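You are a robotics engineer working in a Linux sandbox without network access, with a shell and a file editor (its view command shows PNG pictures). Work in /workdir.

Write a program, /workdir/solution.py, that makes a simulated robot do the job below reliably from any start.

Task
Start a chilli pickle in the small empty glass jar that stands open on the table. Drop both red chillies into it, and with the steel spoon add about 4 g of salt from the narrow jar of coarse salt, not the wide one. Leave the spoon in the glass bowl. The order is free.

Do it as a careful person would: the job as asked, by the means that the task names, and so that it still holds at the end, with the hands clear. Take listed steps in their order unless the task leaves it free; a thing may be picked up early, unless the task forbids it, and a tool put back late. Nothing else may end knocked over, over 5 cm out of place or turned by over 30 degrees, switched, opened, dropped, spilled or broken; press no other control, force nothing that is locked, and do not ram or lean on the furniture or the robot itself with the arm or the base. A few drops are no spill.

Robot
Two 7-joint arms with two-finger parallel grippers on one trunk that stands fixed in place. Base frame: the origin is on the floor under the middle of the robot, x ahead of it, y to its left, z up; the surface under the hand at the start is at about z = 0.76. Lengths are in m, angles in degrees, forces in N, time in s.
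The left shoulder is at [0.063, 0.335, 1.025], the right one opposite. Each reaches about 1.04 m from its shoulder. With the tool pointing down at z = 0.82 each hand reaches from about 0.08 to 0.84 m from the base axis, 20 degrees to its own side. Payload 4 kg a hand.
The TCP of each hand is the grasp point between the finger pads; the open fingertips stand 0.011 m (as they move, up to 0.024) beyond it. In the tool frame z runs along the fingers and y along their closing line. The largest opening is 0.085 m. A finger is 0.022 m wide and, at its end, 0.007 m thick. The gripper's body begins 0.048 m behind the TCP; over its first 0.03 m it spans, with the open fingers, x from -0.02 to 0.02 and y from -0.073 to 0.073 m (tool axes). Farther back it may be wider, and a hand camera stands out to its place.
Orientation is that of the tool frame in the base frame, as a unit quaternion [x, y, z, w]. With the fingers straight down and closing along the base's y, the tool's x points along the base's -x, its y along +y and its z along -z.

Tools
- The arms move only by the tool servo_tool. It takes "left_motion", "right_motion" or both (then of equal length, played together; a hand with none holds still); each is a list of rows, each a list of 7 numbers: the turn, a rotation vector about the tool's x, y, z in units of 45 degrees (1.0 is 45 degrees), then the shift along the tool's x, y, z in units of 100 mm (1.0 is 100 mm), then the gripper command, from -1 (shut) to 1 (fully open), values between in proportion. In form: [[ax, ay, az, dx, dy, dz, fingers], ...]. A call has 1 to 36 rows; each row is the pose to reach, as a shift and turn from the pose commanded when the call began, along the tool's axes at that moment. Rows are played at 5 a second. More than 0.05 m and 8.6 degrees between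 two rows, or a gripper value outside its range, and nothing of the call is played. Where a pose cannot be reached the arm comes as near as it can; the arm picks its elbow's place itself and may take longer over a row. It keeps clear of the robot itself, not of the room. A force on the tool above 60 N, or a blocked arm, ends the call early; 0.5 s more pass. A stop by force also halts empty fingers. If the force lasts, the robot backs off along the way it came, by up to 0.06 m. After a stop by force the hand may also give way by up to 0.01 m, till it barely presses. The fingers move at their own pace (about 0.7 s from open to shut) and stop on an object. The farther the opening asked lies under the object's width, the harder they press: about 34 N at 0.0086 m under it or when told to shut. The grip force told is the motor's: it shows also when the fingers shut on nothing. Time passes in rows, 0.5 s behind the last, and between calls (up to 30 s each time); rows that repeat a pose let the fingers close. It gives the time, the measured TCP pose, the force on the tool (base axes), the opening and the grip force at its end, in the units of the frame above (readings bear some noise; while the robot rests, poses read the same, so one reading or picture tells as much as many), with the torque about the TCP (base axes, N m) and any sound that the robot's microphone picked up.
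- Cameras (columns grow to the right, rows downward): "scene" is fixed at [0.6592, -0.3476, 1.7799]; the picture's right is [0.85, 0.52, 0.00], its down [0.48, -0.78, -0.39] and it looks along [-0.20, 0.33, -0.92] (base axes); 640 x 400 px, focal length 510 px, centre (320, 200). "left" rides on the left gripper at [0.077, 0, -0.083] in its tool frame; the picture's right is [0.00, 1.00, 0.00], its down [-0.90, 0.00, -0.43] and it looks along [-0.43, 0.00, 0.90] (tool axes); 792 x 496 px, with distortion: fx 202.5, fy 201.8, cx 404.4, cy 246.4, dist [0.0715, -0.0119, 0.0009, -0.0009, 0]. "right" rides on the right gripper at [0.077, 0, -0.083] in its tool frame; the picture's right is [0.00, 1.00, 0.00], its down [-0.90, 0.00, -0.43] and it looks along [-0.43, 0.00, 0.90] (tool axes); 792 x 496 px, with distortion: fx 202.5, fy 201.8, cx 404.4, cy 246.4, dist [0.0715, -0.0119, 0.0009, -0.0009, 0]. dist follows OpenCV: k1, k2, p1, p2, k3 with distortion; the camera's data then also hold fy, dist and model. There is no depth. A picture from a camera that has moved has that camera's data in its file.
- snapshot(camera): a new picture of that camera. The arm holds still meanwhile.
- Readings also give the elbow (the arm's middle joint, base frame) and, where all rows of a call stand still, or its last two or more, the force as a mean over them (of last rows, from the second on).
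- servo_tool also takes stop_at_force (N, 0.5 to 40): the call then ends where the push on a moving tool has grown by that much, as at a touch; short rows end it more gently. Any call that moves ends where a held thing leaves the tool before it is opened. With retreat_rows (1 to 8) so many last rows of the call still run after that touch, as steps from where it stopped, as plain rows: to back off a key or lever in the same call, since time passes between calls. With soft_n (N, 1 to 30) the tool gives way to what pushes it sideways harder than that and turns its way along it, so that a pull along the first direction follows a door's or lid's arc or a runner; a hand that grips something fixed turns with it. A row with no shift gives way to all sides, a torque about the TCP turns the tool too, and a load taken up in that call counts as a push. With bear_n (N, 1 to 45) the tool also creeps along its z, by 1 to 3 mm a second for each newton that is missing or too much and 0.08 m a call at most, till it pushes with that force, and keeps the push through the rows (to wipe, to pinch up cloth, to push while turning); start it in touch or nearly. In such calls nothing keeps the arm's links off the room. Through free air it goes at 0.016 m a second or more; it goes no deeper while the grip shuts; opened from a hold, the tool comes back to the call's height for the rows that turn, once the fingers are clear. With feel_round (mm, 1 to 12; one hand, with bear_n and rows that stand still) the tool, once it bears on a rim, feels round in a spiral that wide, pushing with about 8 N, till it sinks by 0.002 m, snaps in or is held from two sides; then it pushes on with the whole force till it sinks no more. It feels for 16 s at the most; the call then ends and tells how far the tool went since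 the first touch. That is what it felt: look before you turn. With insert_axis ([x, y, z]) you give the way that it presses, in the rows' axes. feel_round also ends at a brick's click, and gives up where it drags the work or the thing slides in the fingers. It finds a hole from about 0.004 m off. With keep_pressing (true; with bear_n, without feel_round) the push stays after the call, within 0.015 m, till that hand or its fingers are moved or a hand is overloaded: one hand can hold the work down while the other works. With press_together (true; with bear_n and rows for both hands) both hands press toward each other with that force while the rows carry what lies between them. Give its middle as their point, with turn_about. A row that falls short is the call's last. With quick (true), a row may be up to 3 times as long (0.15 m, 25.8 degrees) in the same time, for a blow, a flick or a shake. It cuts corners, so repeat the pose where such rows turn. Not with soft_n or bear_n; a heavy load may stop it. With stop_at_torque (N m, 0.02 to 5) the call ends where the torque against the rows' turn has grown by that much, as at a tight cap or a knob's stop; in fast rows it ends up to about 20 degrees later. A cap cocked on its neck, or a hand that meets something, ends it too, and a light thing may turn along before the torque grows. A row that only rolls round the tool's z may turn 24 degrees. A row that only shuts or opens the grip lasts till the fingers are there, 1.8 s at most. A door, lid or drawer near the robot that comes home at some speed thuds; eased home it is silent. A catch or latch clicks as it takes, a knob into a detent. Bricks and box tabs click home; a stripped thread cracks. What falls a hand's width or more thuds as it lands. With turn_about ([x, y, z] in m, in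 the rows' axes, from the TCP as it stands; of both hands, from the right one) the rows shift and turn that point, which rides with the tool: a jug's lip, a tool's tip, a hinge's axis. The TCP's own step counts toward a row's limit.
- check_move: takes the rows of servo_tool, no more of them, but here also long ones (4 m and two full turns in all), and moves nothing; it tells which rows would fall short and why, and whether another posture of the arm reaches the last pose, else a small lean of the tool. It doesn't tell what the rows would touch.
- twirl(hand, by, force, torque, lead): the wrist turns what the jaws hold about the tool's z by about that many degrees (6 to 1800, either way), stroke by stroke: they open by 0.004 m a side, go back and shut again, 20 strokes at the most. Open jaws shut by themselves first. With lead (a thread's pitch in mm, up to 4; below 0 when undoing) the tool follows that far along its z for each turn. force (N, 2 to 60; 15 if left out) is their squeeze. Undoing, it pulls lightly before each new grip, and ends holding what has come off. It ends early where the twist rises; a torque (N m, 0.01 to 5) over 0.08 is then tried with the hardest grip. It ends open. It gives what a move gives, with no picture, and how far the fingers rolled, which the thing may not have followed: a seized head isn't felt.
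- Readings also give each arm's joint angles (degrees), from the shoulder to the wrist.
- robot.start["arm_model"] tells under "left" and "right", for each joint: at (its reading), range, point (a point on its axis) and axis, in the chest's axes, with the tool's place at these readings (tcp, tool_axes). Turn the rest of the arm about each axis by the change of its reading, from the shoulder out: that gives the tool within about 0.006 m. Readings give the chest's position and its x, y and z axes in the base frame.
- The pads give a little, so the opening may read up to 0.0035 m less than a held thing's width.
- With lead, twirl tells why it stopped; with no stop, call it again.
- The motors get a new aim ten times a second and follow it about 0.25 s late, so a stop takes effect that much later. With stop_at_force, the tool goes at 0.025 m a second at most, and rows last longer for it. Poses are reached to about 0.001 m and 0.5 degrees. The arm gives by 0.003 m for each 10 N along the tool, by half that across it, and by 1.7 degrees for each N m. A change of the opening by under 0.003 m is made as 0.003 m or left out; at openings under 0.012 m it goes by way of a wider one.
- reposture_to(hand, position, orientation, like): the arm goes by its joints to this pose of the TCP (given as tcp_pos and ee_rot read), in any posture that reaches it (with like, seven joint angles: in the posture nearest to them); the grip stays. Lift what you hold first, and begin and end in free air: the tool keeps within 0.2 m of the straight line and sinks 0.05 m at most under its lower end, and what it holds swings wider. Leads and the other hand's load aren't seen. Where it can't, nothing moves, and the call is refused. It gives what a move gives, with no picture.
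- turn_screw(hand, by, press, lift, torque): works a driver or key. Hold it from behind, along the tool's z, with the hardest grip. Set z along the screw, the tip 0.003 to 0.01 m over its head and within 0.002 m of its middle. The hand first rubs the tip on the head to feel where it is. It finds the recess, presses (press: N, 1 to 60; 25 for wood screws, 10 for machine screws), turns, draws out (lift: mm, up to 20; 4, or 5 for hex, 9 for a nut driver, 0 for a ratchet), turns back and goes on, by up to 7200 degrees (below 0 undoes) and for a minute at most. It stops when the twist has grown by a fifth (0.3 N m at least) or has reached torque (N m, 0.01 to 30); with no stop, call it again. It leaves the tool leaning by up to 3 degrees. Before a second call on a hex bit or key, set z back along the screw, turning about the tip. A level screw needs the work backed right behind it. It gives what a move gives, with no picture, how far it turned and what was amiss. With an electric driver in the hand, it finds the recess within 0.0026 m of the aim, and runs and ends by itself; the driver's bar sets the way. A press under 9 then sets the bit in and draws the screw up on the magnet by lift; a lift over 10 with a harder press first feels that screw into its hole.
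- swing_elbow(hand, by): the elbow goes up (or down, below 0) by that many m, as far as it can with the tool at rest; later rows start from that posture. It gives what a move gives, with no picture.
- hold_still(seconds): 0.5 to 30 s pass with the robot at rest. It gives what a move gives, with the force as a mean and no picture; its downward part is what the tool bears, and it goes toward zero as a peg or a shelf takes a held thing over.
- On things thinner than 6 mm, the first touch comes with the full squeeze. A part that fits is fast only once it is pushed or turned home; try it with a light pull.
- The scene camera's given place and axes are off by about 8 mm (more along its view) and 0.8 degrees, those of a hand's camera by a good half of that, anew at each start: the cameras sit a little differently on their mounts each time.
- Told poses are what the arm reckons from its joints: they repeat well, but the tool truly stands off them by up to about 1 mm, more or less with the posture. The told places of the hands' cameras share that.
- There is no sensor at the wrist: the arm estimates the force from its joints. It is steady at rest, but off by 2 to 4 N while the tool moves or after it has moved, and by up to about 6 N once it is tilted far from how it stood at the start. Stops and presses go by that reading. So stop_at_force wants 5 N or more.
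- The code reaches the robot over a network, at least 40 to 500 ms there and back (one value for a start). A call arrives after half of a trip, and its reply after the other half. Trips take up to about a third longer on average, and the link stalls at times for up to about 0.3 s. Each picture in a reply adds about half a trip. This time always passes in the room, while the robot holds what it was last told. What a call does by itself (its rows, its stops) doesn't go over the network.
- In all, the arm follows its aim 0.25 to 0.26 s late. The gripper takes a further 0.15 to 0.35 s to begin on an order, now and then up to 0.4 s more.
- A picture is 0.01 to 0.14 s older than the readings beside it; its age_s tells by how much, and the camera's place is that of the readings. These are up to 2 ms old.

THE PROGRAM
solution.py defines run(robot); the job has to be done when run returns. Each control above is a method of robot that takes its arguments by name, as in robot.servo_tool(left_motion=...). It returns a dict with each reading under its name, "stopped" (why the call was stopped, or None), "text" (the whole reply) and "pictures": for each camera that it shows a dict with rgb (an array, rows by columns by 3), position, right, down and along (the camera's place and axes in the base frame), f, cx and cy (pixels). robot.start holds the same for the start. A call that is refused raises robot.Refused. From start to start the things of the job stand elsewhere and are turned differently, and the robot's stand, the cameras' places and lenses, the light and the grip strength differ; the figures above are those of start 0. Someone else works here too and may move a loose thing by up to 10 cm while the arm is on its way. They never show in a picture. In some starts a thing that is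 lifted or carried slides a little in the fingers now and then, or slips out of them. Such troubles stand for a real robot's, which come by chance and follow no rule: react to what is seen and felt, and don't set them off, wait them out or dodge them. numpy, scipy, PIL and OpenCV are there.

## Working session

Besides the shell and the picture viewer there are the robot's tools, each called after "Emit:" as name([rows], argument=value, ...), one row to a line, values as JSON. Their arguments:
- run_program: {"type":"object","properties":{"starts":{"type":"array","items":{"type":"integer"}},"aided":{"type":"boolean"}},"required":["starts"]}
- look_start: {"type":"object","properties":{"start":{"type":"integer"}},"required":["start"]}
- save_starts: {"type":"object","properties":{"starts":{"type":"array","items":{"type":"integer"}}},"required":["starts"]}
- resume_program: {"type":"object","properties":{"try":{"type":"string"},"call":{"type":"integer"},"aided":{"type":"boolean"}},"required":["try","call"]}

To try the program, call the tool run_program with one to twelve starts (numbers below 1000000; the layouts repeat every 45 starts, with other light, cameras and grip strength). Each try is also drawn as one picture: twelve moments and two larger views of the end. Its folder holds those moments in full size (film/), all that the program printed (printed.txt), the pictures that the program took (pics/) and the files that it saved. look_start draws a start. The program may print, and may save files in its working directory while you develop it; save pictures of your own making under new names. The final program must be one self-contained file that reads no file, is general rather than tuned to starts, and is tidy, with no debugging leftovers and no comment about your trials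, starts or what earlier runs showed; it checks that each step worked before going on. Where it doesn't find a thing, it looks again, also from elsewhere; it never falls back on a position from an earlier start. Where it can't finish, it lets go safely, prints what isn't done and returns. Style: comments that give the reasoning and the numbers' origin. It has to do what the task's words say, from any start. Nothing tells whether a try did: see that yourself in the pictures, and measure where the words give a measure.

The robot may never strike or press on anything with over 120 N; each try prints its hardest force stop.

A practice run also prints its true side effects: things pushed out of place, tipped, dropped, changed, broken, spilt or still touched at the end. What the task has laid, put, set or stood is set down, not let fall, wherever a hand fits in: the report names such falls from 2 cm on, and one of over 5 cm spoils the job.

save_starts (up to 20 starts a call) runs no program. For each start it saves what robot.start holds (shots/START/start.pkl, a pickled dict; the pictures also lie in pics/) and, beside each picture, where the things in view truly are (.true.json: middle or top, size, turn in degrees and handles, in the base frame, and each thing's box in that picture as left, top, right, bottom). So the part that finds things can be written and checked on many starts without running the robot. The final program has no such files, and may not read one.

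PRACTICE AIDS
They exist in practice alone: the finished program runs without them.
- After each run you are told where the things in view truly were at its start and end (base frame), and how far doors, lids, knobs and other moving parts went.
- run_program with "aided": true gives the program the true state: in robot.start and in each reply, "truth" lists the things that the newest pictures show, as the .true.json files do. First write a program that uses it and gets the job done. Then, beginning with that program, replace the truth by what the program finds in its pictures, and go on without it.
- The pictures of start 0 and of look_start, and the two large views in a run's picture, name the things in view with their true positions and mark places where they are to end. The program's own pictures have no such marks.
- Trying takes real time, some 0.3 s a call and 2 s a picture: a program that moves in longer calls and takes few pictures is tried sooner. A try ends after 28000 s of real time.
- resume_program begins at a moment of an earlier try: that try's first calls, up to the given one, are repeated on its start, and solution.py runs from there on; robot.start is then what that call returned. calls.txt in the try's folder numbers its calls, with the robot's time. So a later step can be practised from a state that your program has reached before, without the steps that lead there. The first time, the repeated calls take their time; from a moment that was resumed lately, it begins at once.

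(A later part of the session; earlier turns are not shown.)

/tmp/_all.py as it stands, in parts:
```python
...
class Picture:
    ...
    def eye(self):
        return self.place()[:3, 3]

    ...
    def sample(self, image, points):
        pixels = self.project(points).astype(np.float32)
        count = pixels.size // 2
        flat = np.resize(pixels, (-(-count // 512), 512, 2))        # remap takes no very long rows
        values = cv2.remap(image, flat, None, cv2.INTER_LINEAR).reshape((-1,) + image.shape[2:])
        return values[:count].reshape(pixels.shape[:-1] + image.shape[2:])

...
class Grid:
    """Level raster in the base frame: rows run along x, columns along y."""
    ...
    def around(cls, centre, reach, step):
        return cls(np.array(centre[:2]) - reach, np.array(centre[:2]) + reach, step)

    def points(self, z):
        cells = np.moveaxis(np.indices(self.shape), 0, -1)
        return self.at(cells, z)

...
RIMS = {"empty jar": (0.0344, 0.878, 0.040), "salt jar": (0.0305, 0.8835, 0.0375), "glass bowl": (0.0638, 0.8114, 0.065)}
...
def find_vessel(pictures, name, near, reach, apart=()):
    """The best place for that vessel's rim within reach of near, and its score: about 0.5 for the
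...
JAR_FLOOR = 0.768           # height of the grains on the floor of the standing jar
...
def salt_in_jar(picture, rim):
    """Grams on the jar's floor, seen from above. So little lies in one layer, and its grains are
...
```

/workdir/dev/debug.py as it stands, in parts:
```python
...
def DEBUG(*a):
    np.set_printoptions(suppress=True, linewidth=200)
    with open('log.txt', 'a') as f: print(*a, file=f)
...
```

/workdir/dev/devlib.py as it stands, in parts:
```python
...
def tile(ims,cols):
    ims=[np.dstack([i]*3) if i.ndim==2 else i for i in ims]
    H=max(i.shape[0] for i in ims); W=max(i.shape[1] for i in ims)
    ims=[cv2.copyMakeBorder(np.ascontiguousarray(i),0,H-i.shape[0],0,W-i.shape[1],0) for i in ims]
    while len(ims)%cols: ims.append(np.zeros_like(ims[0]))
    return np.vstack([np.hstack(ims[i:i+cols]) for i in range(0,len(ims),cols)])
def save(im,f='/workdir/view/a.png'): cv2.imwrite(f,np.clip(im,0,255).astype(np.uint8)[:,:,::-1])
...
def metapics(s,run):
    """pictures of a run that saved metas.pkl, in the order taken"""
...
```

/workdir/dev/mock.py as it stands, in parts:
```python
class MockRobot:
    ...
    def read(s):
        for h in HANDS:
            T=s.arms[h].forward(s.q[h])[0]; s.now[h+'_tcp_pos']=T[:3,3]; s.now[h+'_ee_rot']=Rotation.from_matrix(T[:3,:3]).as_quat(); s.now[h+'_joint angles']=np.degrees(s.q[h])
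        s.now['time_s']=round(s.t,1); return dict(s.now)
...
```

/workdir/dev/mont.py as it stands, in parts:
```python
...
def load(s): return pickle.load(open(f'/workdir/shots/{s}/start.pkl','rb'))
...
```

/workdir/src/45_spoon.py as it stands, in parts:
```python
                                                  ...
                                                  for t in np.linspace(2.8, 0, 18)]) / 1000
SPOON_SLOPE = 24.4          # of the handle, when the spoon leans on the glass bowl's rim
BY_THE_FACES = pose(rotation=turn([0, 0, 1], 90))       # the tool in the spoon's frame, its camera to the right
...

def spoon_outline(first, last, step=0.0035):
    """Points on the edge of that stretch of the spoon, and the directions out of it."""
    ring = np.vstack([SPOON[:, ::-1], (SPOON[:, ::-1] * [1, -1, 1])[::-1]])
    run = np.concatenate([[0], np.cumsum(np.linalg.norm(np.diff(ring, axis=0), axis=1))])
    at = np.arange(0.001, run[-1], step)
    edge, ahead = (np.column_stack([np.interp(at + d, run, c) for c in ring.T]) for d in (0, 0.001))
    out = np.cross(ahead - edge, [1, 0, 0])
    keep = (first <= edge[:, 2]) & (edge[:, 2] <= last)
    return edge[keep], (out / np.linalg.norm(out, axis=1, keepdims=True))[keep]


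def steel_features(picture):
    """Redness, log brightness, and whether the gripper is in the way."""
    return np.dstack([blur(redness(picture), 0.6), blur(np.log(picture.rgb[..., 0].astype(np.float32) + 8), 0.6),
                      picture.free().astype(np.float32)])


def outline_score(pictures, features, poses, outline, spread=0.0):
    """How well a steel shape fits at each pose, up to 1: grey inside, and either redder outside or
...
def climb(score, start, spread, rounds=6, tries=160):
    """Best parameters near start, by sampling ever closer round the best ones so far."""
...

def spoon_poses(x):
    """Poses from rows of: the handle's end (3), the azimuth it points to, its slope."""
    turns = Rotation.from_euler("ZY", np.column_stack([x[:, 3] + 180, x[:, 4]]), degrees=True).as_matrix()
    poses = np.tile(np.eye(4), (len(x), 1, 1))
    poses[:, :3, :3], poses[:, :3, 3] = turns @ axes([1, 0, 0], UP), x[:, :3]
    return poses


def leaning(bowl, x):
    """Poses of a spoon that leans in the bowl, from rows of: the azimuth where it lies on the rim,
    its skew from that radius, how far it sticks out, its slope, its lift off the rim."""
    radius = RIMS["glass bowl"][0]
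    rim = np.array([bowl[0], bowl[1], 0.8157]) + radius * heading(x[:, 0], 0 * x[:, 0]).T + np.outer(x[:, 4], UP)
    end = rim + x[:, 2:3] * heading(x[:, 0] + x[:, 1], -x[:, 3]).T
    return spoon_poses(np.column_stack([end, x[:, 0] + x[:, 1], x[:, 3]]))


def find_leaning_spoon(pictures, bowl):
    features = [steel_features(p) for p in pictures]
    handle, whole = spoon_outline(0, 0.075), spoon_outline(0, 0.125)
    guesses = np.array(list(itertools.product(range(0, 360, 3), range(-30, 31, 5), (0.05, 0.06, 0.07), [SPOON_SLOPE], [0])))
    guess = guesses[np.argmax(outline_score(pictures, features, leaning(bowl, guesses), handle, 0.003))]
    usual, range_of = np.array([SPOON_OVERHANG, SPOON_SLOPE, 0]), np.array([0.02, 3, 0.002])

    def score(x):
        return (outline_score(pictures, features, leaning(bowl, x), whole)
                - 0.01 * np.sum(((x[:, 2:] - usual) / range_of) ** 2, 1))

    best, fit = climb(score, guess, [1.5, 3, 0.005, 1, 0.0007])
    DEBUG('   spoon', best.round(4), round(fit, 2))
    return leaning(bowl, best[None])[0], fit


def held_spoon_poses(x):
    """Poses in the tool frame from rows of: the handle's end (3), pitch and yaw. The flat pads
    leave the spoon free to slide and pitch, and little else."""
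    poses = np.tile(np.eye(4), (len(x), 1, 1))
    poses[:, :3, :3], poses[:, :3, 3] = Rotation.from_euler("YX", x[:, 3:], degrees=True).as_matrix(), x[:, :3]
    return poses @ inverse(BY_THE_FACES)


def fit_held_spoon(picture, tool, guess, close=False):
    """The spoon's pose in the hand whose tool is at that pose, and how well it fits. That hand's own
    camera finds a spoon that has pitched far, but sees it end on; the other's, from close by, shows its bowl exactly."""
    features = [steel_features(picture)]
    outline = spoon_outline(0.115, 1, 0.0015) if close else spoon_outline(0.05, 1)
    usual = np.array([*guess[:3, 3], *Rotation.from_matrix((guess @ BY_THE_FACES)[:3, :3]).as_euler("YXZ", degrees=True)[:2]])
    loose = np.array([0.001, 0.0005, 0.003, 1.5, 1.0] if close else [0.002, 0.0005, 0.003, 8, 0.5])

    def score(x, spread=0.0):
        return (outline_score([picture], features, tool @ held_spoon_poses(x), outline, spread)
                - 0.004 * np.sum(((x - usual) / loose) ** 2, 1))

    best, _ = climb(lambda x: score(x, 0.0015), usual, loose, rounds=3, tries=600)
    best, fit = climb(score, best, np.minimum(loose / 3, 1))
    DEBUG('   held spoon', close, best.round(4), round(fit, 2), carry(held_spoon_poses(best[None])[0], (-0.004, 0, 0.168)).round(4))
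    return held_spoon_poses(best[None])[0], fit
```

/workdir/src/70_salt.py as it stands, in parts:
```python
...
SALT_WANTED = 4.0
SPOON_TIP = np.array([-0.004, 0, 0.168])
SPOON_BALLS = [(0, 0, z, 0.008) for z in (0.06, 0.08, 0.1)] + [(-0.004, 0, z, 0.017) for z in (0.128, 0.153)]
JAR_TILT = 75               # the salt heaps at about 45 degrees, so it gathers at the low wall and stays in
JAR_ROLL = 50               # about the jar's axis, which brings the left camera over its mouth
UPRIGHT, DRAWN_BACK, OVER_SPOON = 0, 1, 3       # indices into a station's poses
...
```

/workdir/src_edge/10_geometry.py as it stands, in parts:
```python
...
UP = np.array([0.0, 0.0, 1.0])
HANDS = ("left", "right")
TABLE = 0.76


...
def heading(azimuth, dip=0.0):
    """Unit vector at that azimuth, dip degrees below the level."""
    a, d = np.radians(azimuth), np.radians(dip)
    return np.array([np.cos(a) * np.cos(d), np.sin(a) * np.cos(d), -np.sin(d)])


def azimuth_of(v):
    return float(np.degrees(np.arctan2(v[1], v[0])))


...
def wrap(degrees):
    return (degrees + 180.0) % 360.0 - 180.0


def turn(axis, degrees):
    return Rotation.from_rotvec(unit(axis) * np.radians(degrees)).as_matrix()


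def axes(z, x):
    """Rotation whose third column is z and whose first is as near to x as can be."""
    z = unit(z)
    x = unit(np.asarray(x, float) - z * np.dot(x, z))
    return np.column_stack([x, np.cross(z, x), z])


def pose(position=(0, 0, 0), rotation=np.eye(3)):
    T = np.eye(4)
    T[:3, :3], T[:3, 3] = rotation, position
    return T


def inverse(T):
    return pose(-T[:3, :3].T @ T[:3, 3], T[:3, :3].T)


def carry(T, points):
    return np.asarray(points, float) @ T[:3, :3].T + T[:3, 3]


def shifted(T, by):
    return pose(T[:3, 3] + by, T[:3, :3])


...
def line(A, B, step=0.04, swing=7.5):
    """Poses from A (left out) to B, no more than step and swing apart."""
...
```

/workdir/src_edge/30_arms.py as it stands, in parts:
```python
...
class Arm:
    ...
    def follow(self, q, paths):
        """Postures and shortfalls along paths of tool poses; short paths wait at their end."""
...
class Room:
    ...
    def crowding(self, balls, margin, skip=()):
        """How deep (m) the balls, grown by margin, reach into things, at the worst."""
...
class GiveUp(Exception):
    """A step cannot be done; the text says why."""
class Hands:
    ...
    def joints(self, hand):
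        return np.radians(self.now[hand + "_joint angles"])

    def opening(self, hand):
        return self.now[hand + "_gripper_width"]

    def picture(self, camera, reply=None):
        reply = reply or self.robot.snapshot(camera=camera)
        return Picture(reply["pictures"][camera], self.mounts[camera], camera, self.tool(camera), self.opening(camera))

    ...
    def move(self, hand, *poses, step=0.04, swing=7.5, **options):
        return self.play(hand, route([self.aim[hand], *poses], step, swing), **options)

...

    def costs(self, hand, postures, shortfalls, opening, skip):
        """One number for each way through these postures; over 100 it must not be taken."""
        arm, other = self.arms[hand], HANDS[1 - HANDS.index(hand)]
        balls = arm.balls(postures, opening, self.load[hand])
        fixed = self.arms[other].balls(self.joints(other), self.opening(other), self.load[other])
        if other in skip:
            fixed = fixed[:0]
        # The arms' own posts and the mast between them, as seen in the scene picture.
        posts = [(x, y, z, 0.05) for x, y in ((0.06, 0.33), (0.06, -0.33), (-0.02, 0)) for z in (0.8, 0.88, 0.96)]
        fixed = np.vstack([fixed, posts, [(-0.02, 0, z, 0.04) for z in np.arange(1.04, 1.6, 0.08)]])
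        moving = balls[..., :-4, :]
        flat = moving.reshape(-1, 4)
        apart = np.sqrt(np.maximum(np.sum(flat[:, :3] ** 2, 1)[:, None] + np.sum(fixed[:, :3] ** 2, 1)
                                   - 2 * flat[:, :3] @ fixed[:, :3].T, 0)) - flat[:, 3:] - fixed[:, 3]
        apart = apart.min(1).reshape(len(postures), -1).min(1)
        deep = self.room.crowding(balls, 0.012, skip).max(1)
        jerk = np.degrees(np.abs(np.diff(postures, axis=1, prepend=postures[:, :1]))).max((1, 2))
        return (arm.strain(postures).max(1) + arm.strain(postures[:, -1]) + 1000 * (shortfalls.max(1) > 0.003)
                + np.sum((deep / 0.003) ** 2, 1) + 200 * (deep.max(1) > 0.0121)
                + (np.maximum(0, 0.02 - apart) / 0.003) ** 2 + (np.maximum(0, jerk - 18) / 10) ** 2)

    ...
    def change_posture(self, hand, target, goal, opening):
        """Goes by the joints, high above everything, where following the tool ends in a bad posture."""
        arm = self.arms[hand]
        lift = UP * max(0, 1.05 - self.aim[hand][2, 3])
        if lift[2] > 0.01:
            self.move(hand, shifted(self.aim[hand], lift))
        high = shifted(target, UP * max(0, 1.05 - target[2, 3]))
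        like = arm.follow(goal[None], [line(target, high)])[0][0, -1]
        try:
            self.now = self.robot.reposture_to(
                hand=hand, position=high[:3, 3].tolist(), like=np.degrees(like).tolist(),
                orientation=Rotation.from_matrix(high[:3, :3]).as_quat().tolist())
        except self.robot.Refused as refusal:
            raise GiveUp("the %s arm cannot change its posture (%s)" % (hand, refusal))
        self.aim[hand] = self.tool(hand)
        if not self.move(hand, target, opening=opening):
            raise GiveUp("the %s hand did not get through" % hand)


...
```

View /workdir/view/a.png

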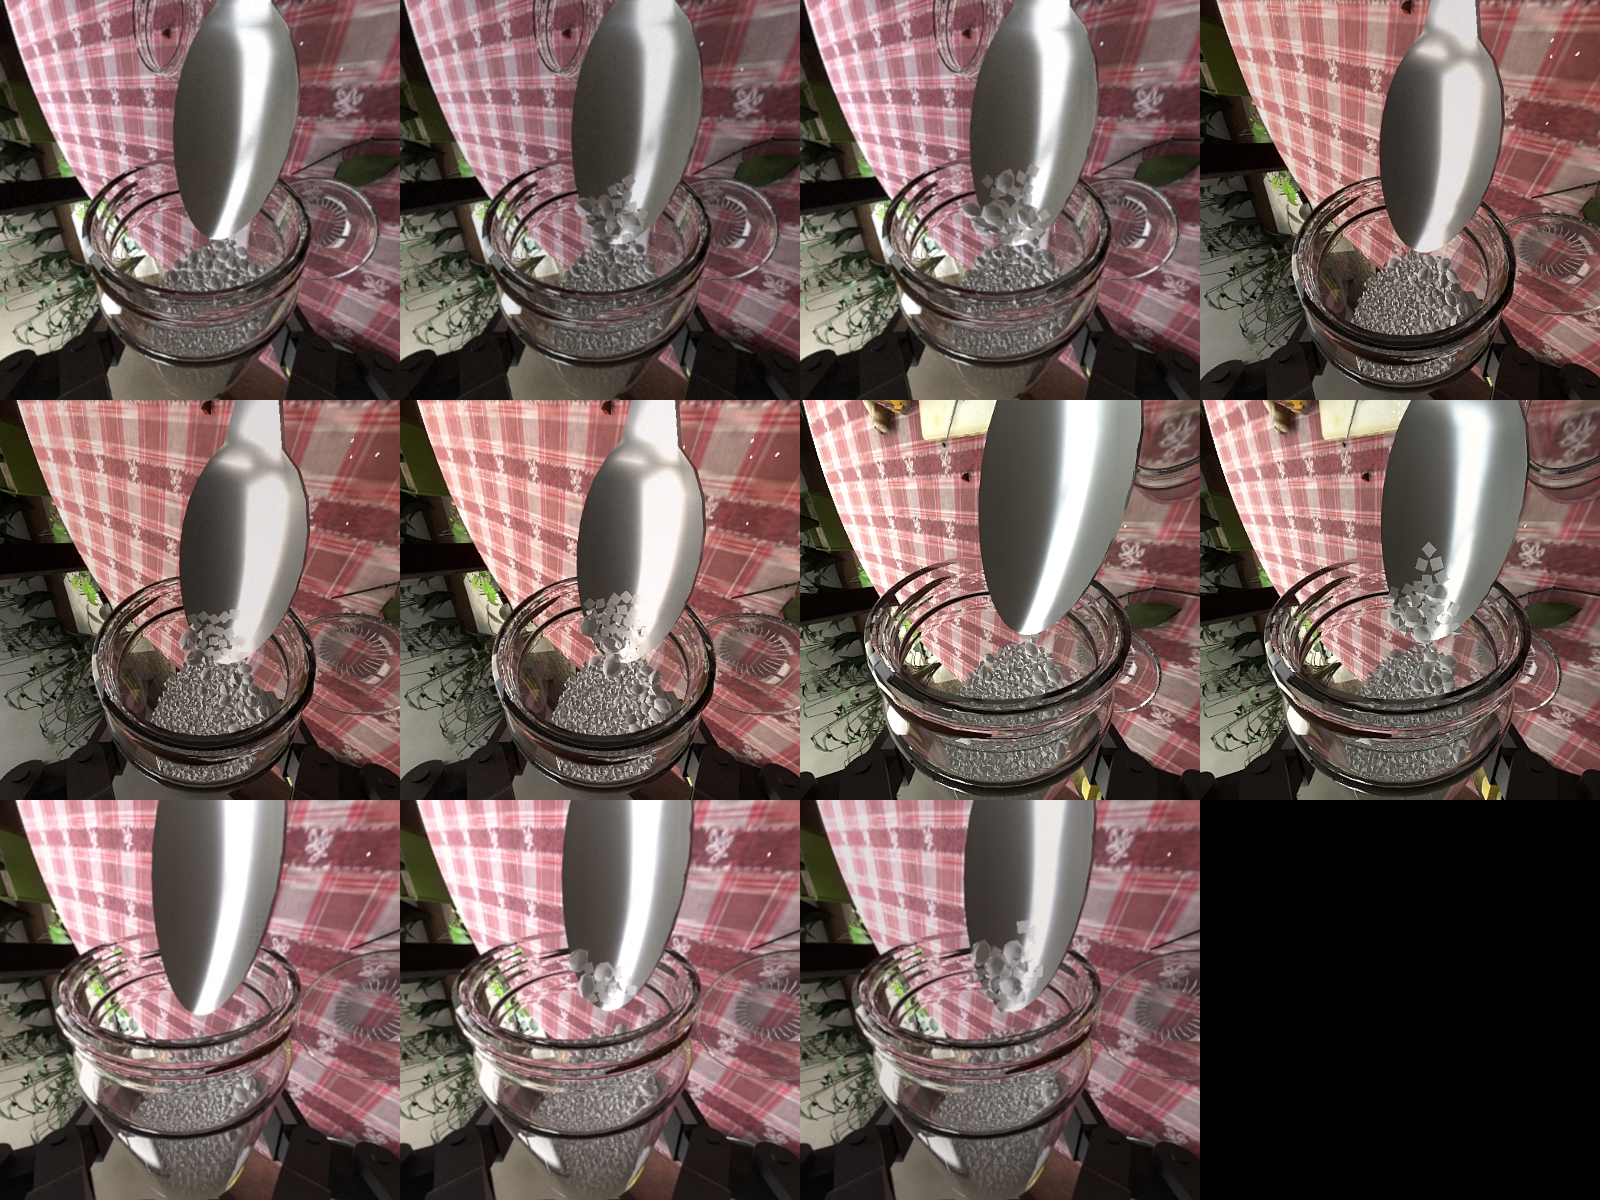

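```bash
cd /workdir && cat > /tmp/a.py <<'E'
exec(open('/workdir/dev/devlib.py').read())
ims=[];ms=[]
for run,s in (('015',5),('015',11),('015',12),('017',5)):
    P=metapics(s,run)
    for i,p in enumerate(P):
        if p.tag=='count':
            t=[t for t in p.m['truth'] if t['name']=='empty jar'][0]
            place,sc=find_vessel([p],'empty jar',np.array([*t['centre'][:2],.878]),0.02)
            g=salt_in_jar(p,place); print(run,s,p.k,round(g,2),(p.eye-place).round(3))
            grid=Grid.around(place,0.045,0.00025); im=p.sample(p.rgb,grid.points(JAR_FLOOR)).copy()
            ims.append(cv2.resize(im,None,fx=1.1,fy=1.1)); 
            cv2.drawContours(im,cv2.findContours(p.mask,cv2.RETR_LIST,cv2.CHAIN_APPROX_NONE)[0],-1,(0,255,0),1); ms.append(cv2.resize(im,None,fx=1.1,fy=1.1)); break
save(tile(ims+ms,4))
E
python3 /tmp/a.py
```

```text
015 5 36 4.32 [0.006 0.018 0.122]
015 11 18 4.93 [-0.008 -0.006  0.121]
015 12 21 2.96 [-0.009 -0.022  0.122]
017 5 16 0.0 [-0.011 -0.008  0.122]
```

View /workdir/view/a.png

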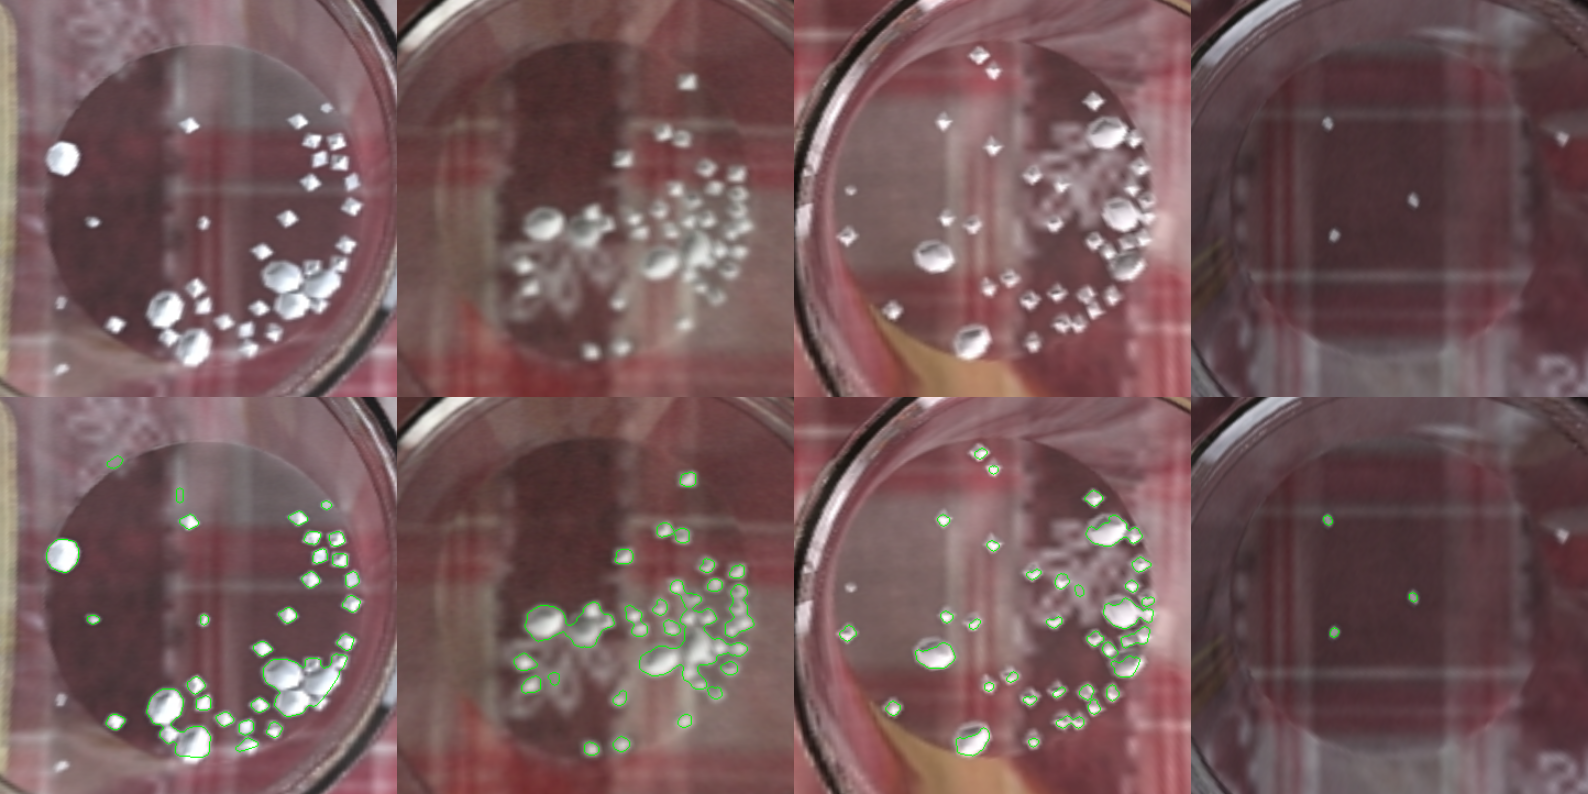

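```bash
cd /workdir
python3 - <<'E'
def sub(f,a,b):
    s=open(f).read(); assert s.count(a)==1,(f,s.count(a),a); open(f,'w').write(s.replace(a,b))
def between(f,a,b,new):
    s=open(f).read(); i=s.index(a); j=s.index(b,i) if b else len(s); open(f,'w').write(s[:i]+new+s[j:])
# ---- geometry
sub('src/10_geometry.py','''HANDS = ("left", "right")
''','''HANDS = ("left", "right")
OTHER = {"left": "right", "right": "left"}
''')
# ---- arms
f='src/30_arms.py'
between(f,'    def costs(self, hand','        jerk = np','''    def clearance(self, hand, balls, skip=()):
        """For each way, how near (m) the hand and the forearm come to the rest of the robot."""
        other = OTHER[hand]
        # The arms' own posts and the mast between them, as seen in the scene picture.
        fixed = [(x, y, z, 0.05) for x, y in ((0.06, 0.33), (0.06, -0.33), (-0.02, 0)) for z in (0.8, 0.88, 0.96)]
        fixed = np.array(fixed + [(-0.02, 0, z, 0.04) for z in np.arange(1.04, 1.6, 0.08)])
        if other not in skip:
            fixed = np.vstack([fixed, self.arms[other].balls(self.joints(other), self.opening(other), self.load[other])])
        flat = balls[..., :-4, :].reshape(-1, 4)
        apart = np.sqrt(np.maximum(np.sum(flat[:, :3] ** 2, 1)[:, None] + np.sum(fixed[:, :3] ** 2, 1)
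                                   - 2 * flat[:, :3] @ fixed[:, :3].T, 0)) - flat[:, 3:] - fixed[:, 3]
        return apart.min(1).reshape(len(balls), -1).min(1)

    def costs(self, hand, postures, shortfalls, opening, skip):
        """One number for each way through these postures; over 100 it must not be taken."""
        arm = self.arms[hand]
        balls = arm.balls(postures, opening, self.load[hand])
        apart = self.clearance(hand, balls, skip)
        deep = self.room.crowding(balls, 0.012, skip).max(1)
''')
between(f,'        lift = UP * max(0, 1.05','        try:\n            self.now = self.robot.reposture_to','''        raised, high = (shifted(T, UP * max(0, 1.05 - T[2, 3])) for T in (self.aim[hand], target))
        first, like = arm.follow(np.array([self.joints(hand), goal]), [line(self.aim[hand], raised), line(target, high)])[0][:, -1]
        way = np.vstack([np.linspace(self.joints(hand), first, 5), np.linspace(first, like, 25)])
        if self.clearance(hand, arm.balls(way[None], self.opening(hand), self.load[hand]))[0] < 0:
            raise GiveUp("the %s arm has no room to change its posture" % hand)
        if raised[2, 3] > self.aim[hand][2, 3] + 0.01:
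            self.move(hand, raised)
''')
# ---- spoon
f='src/45_spoon.py'
between(f,'SPOON_SLOPE =','\n\ndef spoon_outline','''SPOON_TIP = np.array([-0.004, 0, 0.168])
SPOON_OVERHANG = 0.0585     # of the handle beyond the glass bowl's rim, when the tip has slid to the far wall
BY_THE_FACES = pose(rotation=turn([0, 0, 1], 90))       # the right tool in the spoon's frame, its camera to the right
''')
between(f,'def spoon_poses(x)','def held_spoon_poses','''def leaning(bowl, x):
    """Poses of a spoon that leans in the bowl, from rows of: the azimuth where it lies on the rim,
    its skew from that radius, how far it sticks out, its lift. Its tip lies 45 mm under the rim."""
    slope = np.degrees(np.arcsin(0.0452 / (SPOON_TIP[2] - np.clip(x[:, 2], 0.03, 0.1))))
    rim = np.array([bowl[0], bowl[1], 0.8157]) + RIMS["glass bowl"][0] * heading(x[:, 0], 0 * slope).T + np.outer(x[:, 3], UP)
    turns = Rotation.from_euler("ZY", np.column_stack([x[:, 0] + x[:, 1] + 180, slope]), degrees=True).as_matrix()
    poses = np.tile(np.eye(4), (len(x), 1, 1))
    poses[:, :3, :3] = turns @ axes([1, 0, 0], UP)
    poses[:, :3, 3] = rim - x[:, 2:3] * poses[:, :3, 2]
    return poses


def find_leaning_spoon(pictures, bowl):
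    features = [steel_features(p) for p in pictures]
    handle, whole = spoon_outline(0, 0.075), spoon_outline(0, 0.125)
    guesses = np.array(list(itertools.product(range(0, 360, 3), range(-30, 31, 5), (0.055, 0.065), [0])))
    guess = guesses[np.argmax(outline_score(pictures, features, leaning(bowl, guesses), handle, 0.003))]

    def score(x):
        return (outline_score(pictures, features, leaning(bowl, x), whole)
                - 0.01 * np.sum(((x[:, 2:] - [SPOON_OVERHANG, 0]) / [0.007, 0.002]) ** 2, 1))

    best, fit = climb(score, guess, [1.5, 3, 0.004, 0.0007])
    DEBUG('   spoon', best.round(4), round(fit, 2))
    return leaning(bowl, best[None])[0], fit


''')
between(f,'def held_spoon_poses',None,'''def held_spoon_poses(x):
    """Poses in the tool frame from rows of: the handle's end (3), its turn in the pads' plane and out of it."""
    poses = np.tile(np.eye(4), (len(x), 1, 1))
    poses[:, :3, :3], poses[:, :3, 3] = Rotation.from_euler("YX", x[:, 3:], degrees=True).as_matrix(), x[:, :3]
    return poses @ inverse(BY_THE_FACES)


def fit_held_spoon(picture, tool, guess):
    """The spoon's pose in the hand whose tool is at that pose, from the other hand's picture, and how
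    well it fits. The flat pads leave it free to slide and turn in their plane, and little else."""
    features = [steel_features(picture)]
    distance = np.linalg.norm(carry(tool @ guess, SPOON_TIP) - picture.eye)
    outline = spoon_outline(0.115, 1, 0.0015) if distance < 0.1 else spoon_outline(0.05, 1, 0.0025)
    usual = np.array([guess[0, 3], 0, guess[2, 3], np.degrees(np.arctan2(guess[0, 2], guess[2, 2])), 0])
    loose = np.array([0.002, 0.0004, 0.007, 3.5, 0.6])

    def score(x, spread=0.0):
        return (outline_score([picture], features, tool @ held_spoon_poses(x), outline, spread)
                - 0.004 * np.sum(((x - usual) / loose) ** 2, 1))

    rough, _ = climb(lambda x: score(x, 0.003), usual, loose, rounds=3, tries=500)
    rough, _ = climb(lambda x: score(x, 0.0015), rough, loose / 3, rounds=2)
    best, fit = max((climb(score, start, [0.001, 0.0003, 0.0015, 0.7, 0.4]) for start in (rough, usual)), key=lambda found: found[1])
    DEBUG('   held spoon', round(distance, 3), best.round(4), round(fit, 2), carry(held_spoon_poses(best[None])[0], SPOON_TIP).round(4))
    return held_spoon_poses(best[None])[0], fit
''')
sub('src/70_salt.py','''SPOON_TIP = np.array([-0.004, 0, 0.168])
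''','')
E
cat > /tmp/a.py <<'E'
exec(open('/workdir/dev/devlib.py').read()); DEBUG=lambda *a:None
rng=np.random.default_rng(1)
nom=held_spoon_poses(np.array([[0,0,-.017,0,0]]))[0]
for s in (5,8,11,12):
    p=[p for p in metapics(s,'017') if p.tag=='show'][0]; T=p.m['tools']['right']
    c=[t for t in p.m['truth'] if t['name']=='spoon'][0]
    out=[]
    for k in range(6):
        g=held_spoon_poses(np.array([[0,0,-.017,0,0]])+k*0.3*rng.standard_normal(5)*[.002,0,.006,3,0])[0]
        S,fit=fit_held_spoon(p,T,g); out.append((1000*carry(inverse(T@S),c['centre'])).round(1).tolist()+[round(fit,2),round(1000*np.linalg.norm(carry(g,SPOON_TIP)-carry(S,SPOON_TIP)))])
    print('far',s,out)
for s in (5,8,11,12):
    P=metapics(s,'015')
    for i,p in enumerate(P):
        if 'weigh_by_eye' in p.m['chain']:
            W=p.m['tools']['right']@P[i+1].m['in_hand']['right']; T=W@inverse(nom); out=[]
            for k in range(6):
                g=held_spoon_poses(np.array([[0,0,-.017,0,0]])+k*0.3*rng.standard_normal(5)*[.002,0,.006,3,0])[0]
                t=time.time(); S,fit=fit_held_spoon(p,T,g); out.append((round(1000*np.linalg.norm(carry(g,SPOON_TIP)-carry(nom,SPOON_TIP))),float(round(1000*np.linalg.norm(carry(S,SPOON_TIP)-carry(nom,SPOON_TIP)),1)),round(fit,2)))
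            print('close',s,p.k,out,round(time.time()-t,2))
print('leaning')
for run in ('015','017'):
  for s in (5,8,11,12):
    for p in metapics(s,run):
        if 'spoon_still_there' in p.m['chain'] and 'lay_spoon_down' not in p.m['chain']:
            t=[t for t in p.m['truth'] if t['name']=='spoon'][0]
            b,_=find_vessel([p],'glass bowl',p.m['places']['glass bowl'],0.012); S,fit=find_leaning_spoon([p],b)
            print(run,s,p.k,p.name,(1000*carry(inverse(S),t['centre'])).round(1),round(wrap(t['yaw']-azimuth_of(-S[:3,2])),1),round(fit,2))
E
python3 /tmp/a.py
```

```text
far 5 [[-6.0, 0.2, 85.3, 0.44, 2], [-6.0, 0.1, 85.3, 0.44, 3], [-5.9, 0.1, 85.3, 0.44, 2], [-5.8, 0.1, 85.4, 0.44, 4], [-5.9, 0.2, 85.3, 0.43, 15], [-6.3, 0.3, 85.3, 0.4, 4]]
far 8 [[-5.5, -0.1, 85.9, 0.45, 6], [-5.6, 0.0, 85.8, 0.46, 4], [-5.6, 0.0, 85.8, 0.44, 9], [-5.6, 0.0, 85.9, 0.45, 6], [-5.7, -0.0, 85.8, 0.45, 12], [-5.6, 0.0, 85.8, 0.42, 20]]
far 11 [[-5.8, -1.1, 84.5, 0.56, 4], [-5.8, -1.1, 84.4, 0.56, 2], [-5.8, -1.1, 84.4, 0.56, 10], [-5.8, -1.1, 84.4, 0.56, 9], [-5.9, -1.1, 84.4, 0.55, 14], [-5.6, -1.1, 84.4, 0.56, 12]]
far 12 [[-4.9, -0.3, 84.8, 0.38, 6], [-4.9, -0.3, 84.9, 0.37, 10], [-4.8, -0.3, 84.9, 0.37, 6], [-4.8, -0.3, 84.9, 0.36, 18], [-4.8, -0.3, 84.9, 0.36, 8], [-5.0, -0.3, 84.9, 0.37, 17]]
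close 5 31 [(0, 0.1, 0.4), (3, 0.2, 0.4), (2, 0.0, 0.4), (5, 0.3, 0.4), (3, 0.3, 0.4), (5, 0.1, 0.4)] 0.06
close 5 32 [(0, 0.1, 0.4), (5, 0.2, 0.39), (3, 0.2, 0.39), (4, 0.4, 0.38), (2, 0.1, 0.39), (15, 0.9, 0.36)] 0.06
close 5 33 [(0, 0.3, 0.38), (5, 0.2, 0.39), (15, 0.2, 0.38), (2, 0.4, 0.39), (11, 0.6, 0.37), (21, 0.2, 0.36)] 0.06
close 8 16 [(0, 0.5, 0.4), (2, 0.2, 0.39), (2, 0.0, 0.39), (10, 0.2, 0.38), (21, 0.5, 0.39), (11, 0.6, 0.4)] 0.07
close 8 17 [(0, 0.2, 0.41), (2, 0.3, 0.4), (4, 0.3, 0.4), (3, 0.1, 0.4), (18, 0.2, 0.38), (8, 0.7, 0.37)] 0.07
close 8 18 [(0, 0.4, 0.38), (5, 0.8, 0.38), (4, 0.5, 0.38), (11, 0.7, 0.39), (6, 0.5, 0.36), (25, 0.4, 0.35)] 0.06
close 11 14 [(0, 0.1, 0.44), (1, 0.1, 0.44), (5, 0.0, 0.44), (13, 0.4, 0.43), (8, 0.1, 0.44), (10, 0.3, 0.42)] 0.07
close 11 15 [(0, 0.4, 0.41), (7, 0.7, 0.41), (6, 0.1, 0.39), (5, 0.7, 0.41), (7, 0.8, 0.41), (12, 0.3, 0.39)] 0.07
close 12 16 [(0, 0.3, 0.46), (3, 0.2, 0.46), (10, 0.5, 0.46), (9, 0.2, 0.44), (11, 0.4, 0.45), (12, 0.2, 0.44)] 0.06
close 12 17 [(0, 0.2, 0.39), (3, 0.2, 0.38), (9, 0.6, 0.37), (11, 0.2, 0.38), (12, 1.1, 0.37), (17, 0.2, 0.37)] 0.06
close 12 18 [(0, 0.2, 0.37), (1, 0.1, 0.38), (7, 0.1, 0.37), (10, 0.2, 0.37), (15, 0.3, 0.36), (13, 0.0, 0.37)] 0.06
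leaning
015 5 6 left [-5.6 -0.1 84.3] 0.3 0.33
015 5 7 right [-7.  -0.3 85.8] -0.2 0.4
015 5 9 right [-7.3 -0.7 85.7] -0.6 0.41
015 5 11 right [-6.9 -0.6 87.2] -0.8 0.37
015 5 13 left [-6.2 -1.2 84.7] 0.2 0.55
015 5 14 right [-7.  -0.2 86.5] 0.4 0.45
015 8 6 left [-5.3 -0.8 89. ] -2.1 0.32
015 8 8 left [-5.8 -0.3 89.2] 1.3 0.31
015 8 9 right [-6.6  1.3 86.4] -0.5 0.31
015 11 6 left [-4.9 -1.7 85.9] 0.9 0.42
015 11 7 right [-7.1  0.4 87.1] -0.7 0.36
015 12 6 left [-5.8 -0.2 83.5] 0.9 0.27
015 12 7 right [-6.5  0.8 84.6] -0.4 0.38
015 12 9 right [-6.9  0.6 84.4] -0.4 0.31
017 5 6 left [-5.7 -0.  84.3] 0.3 0.33
017 5 7 right [-6.4 -0.1 84.8] 0.6 0.5
017 5 21 right [-7.6 -1.1 81.2] 0.9 0.42
017 5 22 left [-5.4 -0.8 86.1] 0.2 0.46
017 5 23 right [-6.9 -0.4 84.6] -0.6 0.38
017 5 36 right [-6.7  0.1 84.7] 0.1 0.41
017 5 37 left [-6.3 -0.4 85.3] 0.4 0.51
017 5 38 right [-6.7 -0.5 85.2] -0.8 0.41
017 8 6 left [-5.2 -0.8 85.2] 1.3 0.31
017 8 7 right [-6.3 -0.3 86.1] -0.0 0.27
017 11 6 left [-4.7 -1.7 86. ] 0.5 0.43
017 11 7 right [-6.7 -0.5 84.7] 0.4 0.37
017 12 6 left [-5.6  0.2 84.4] 0.9 0.28
017 12 8 left [-6.1 -0.8 84.3] -0.4 0.43
017 12 9 right [-7.3  0.3 86.4] 0.1 0.4
```

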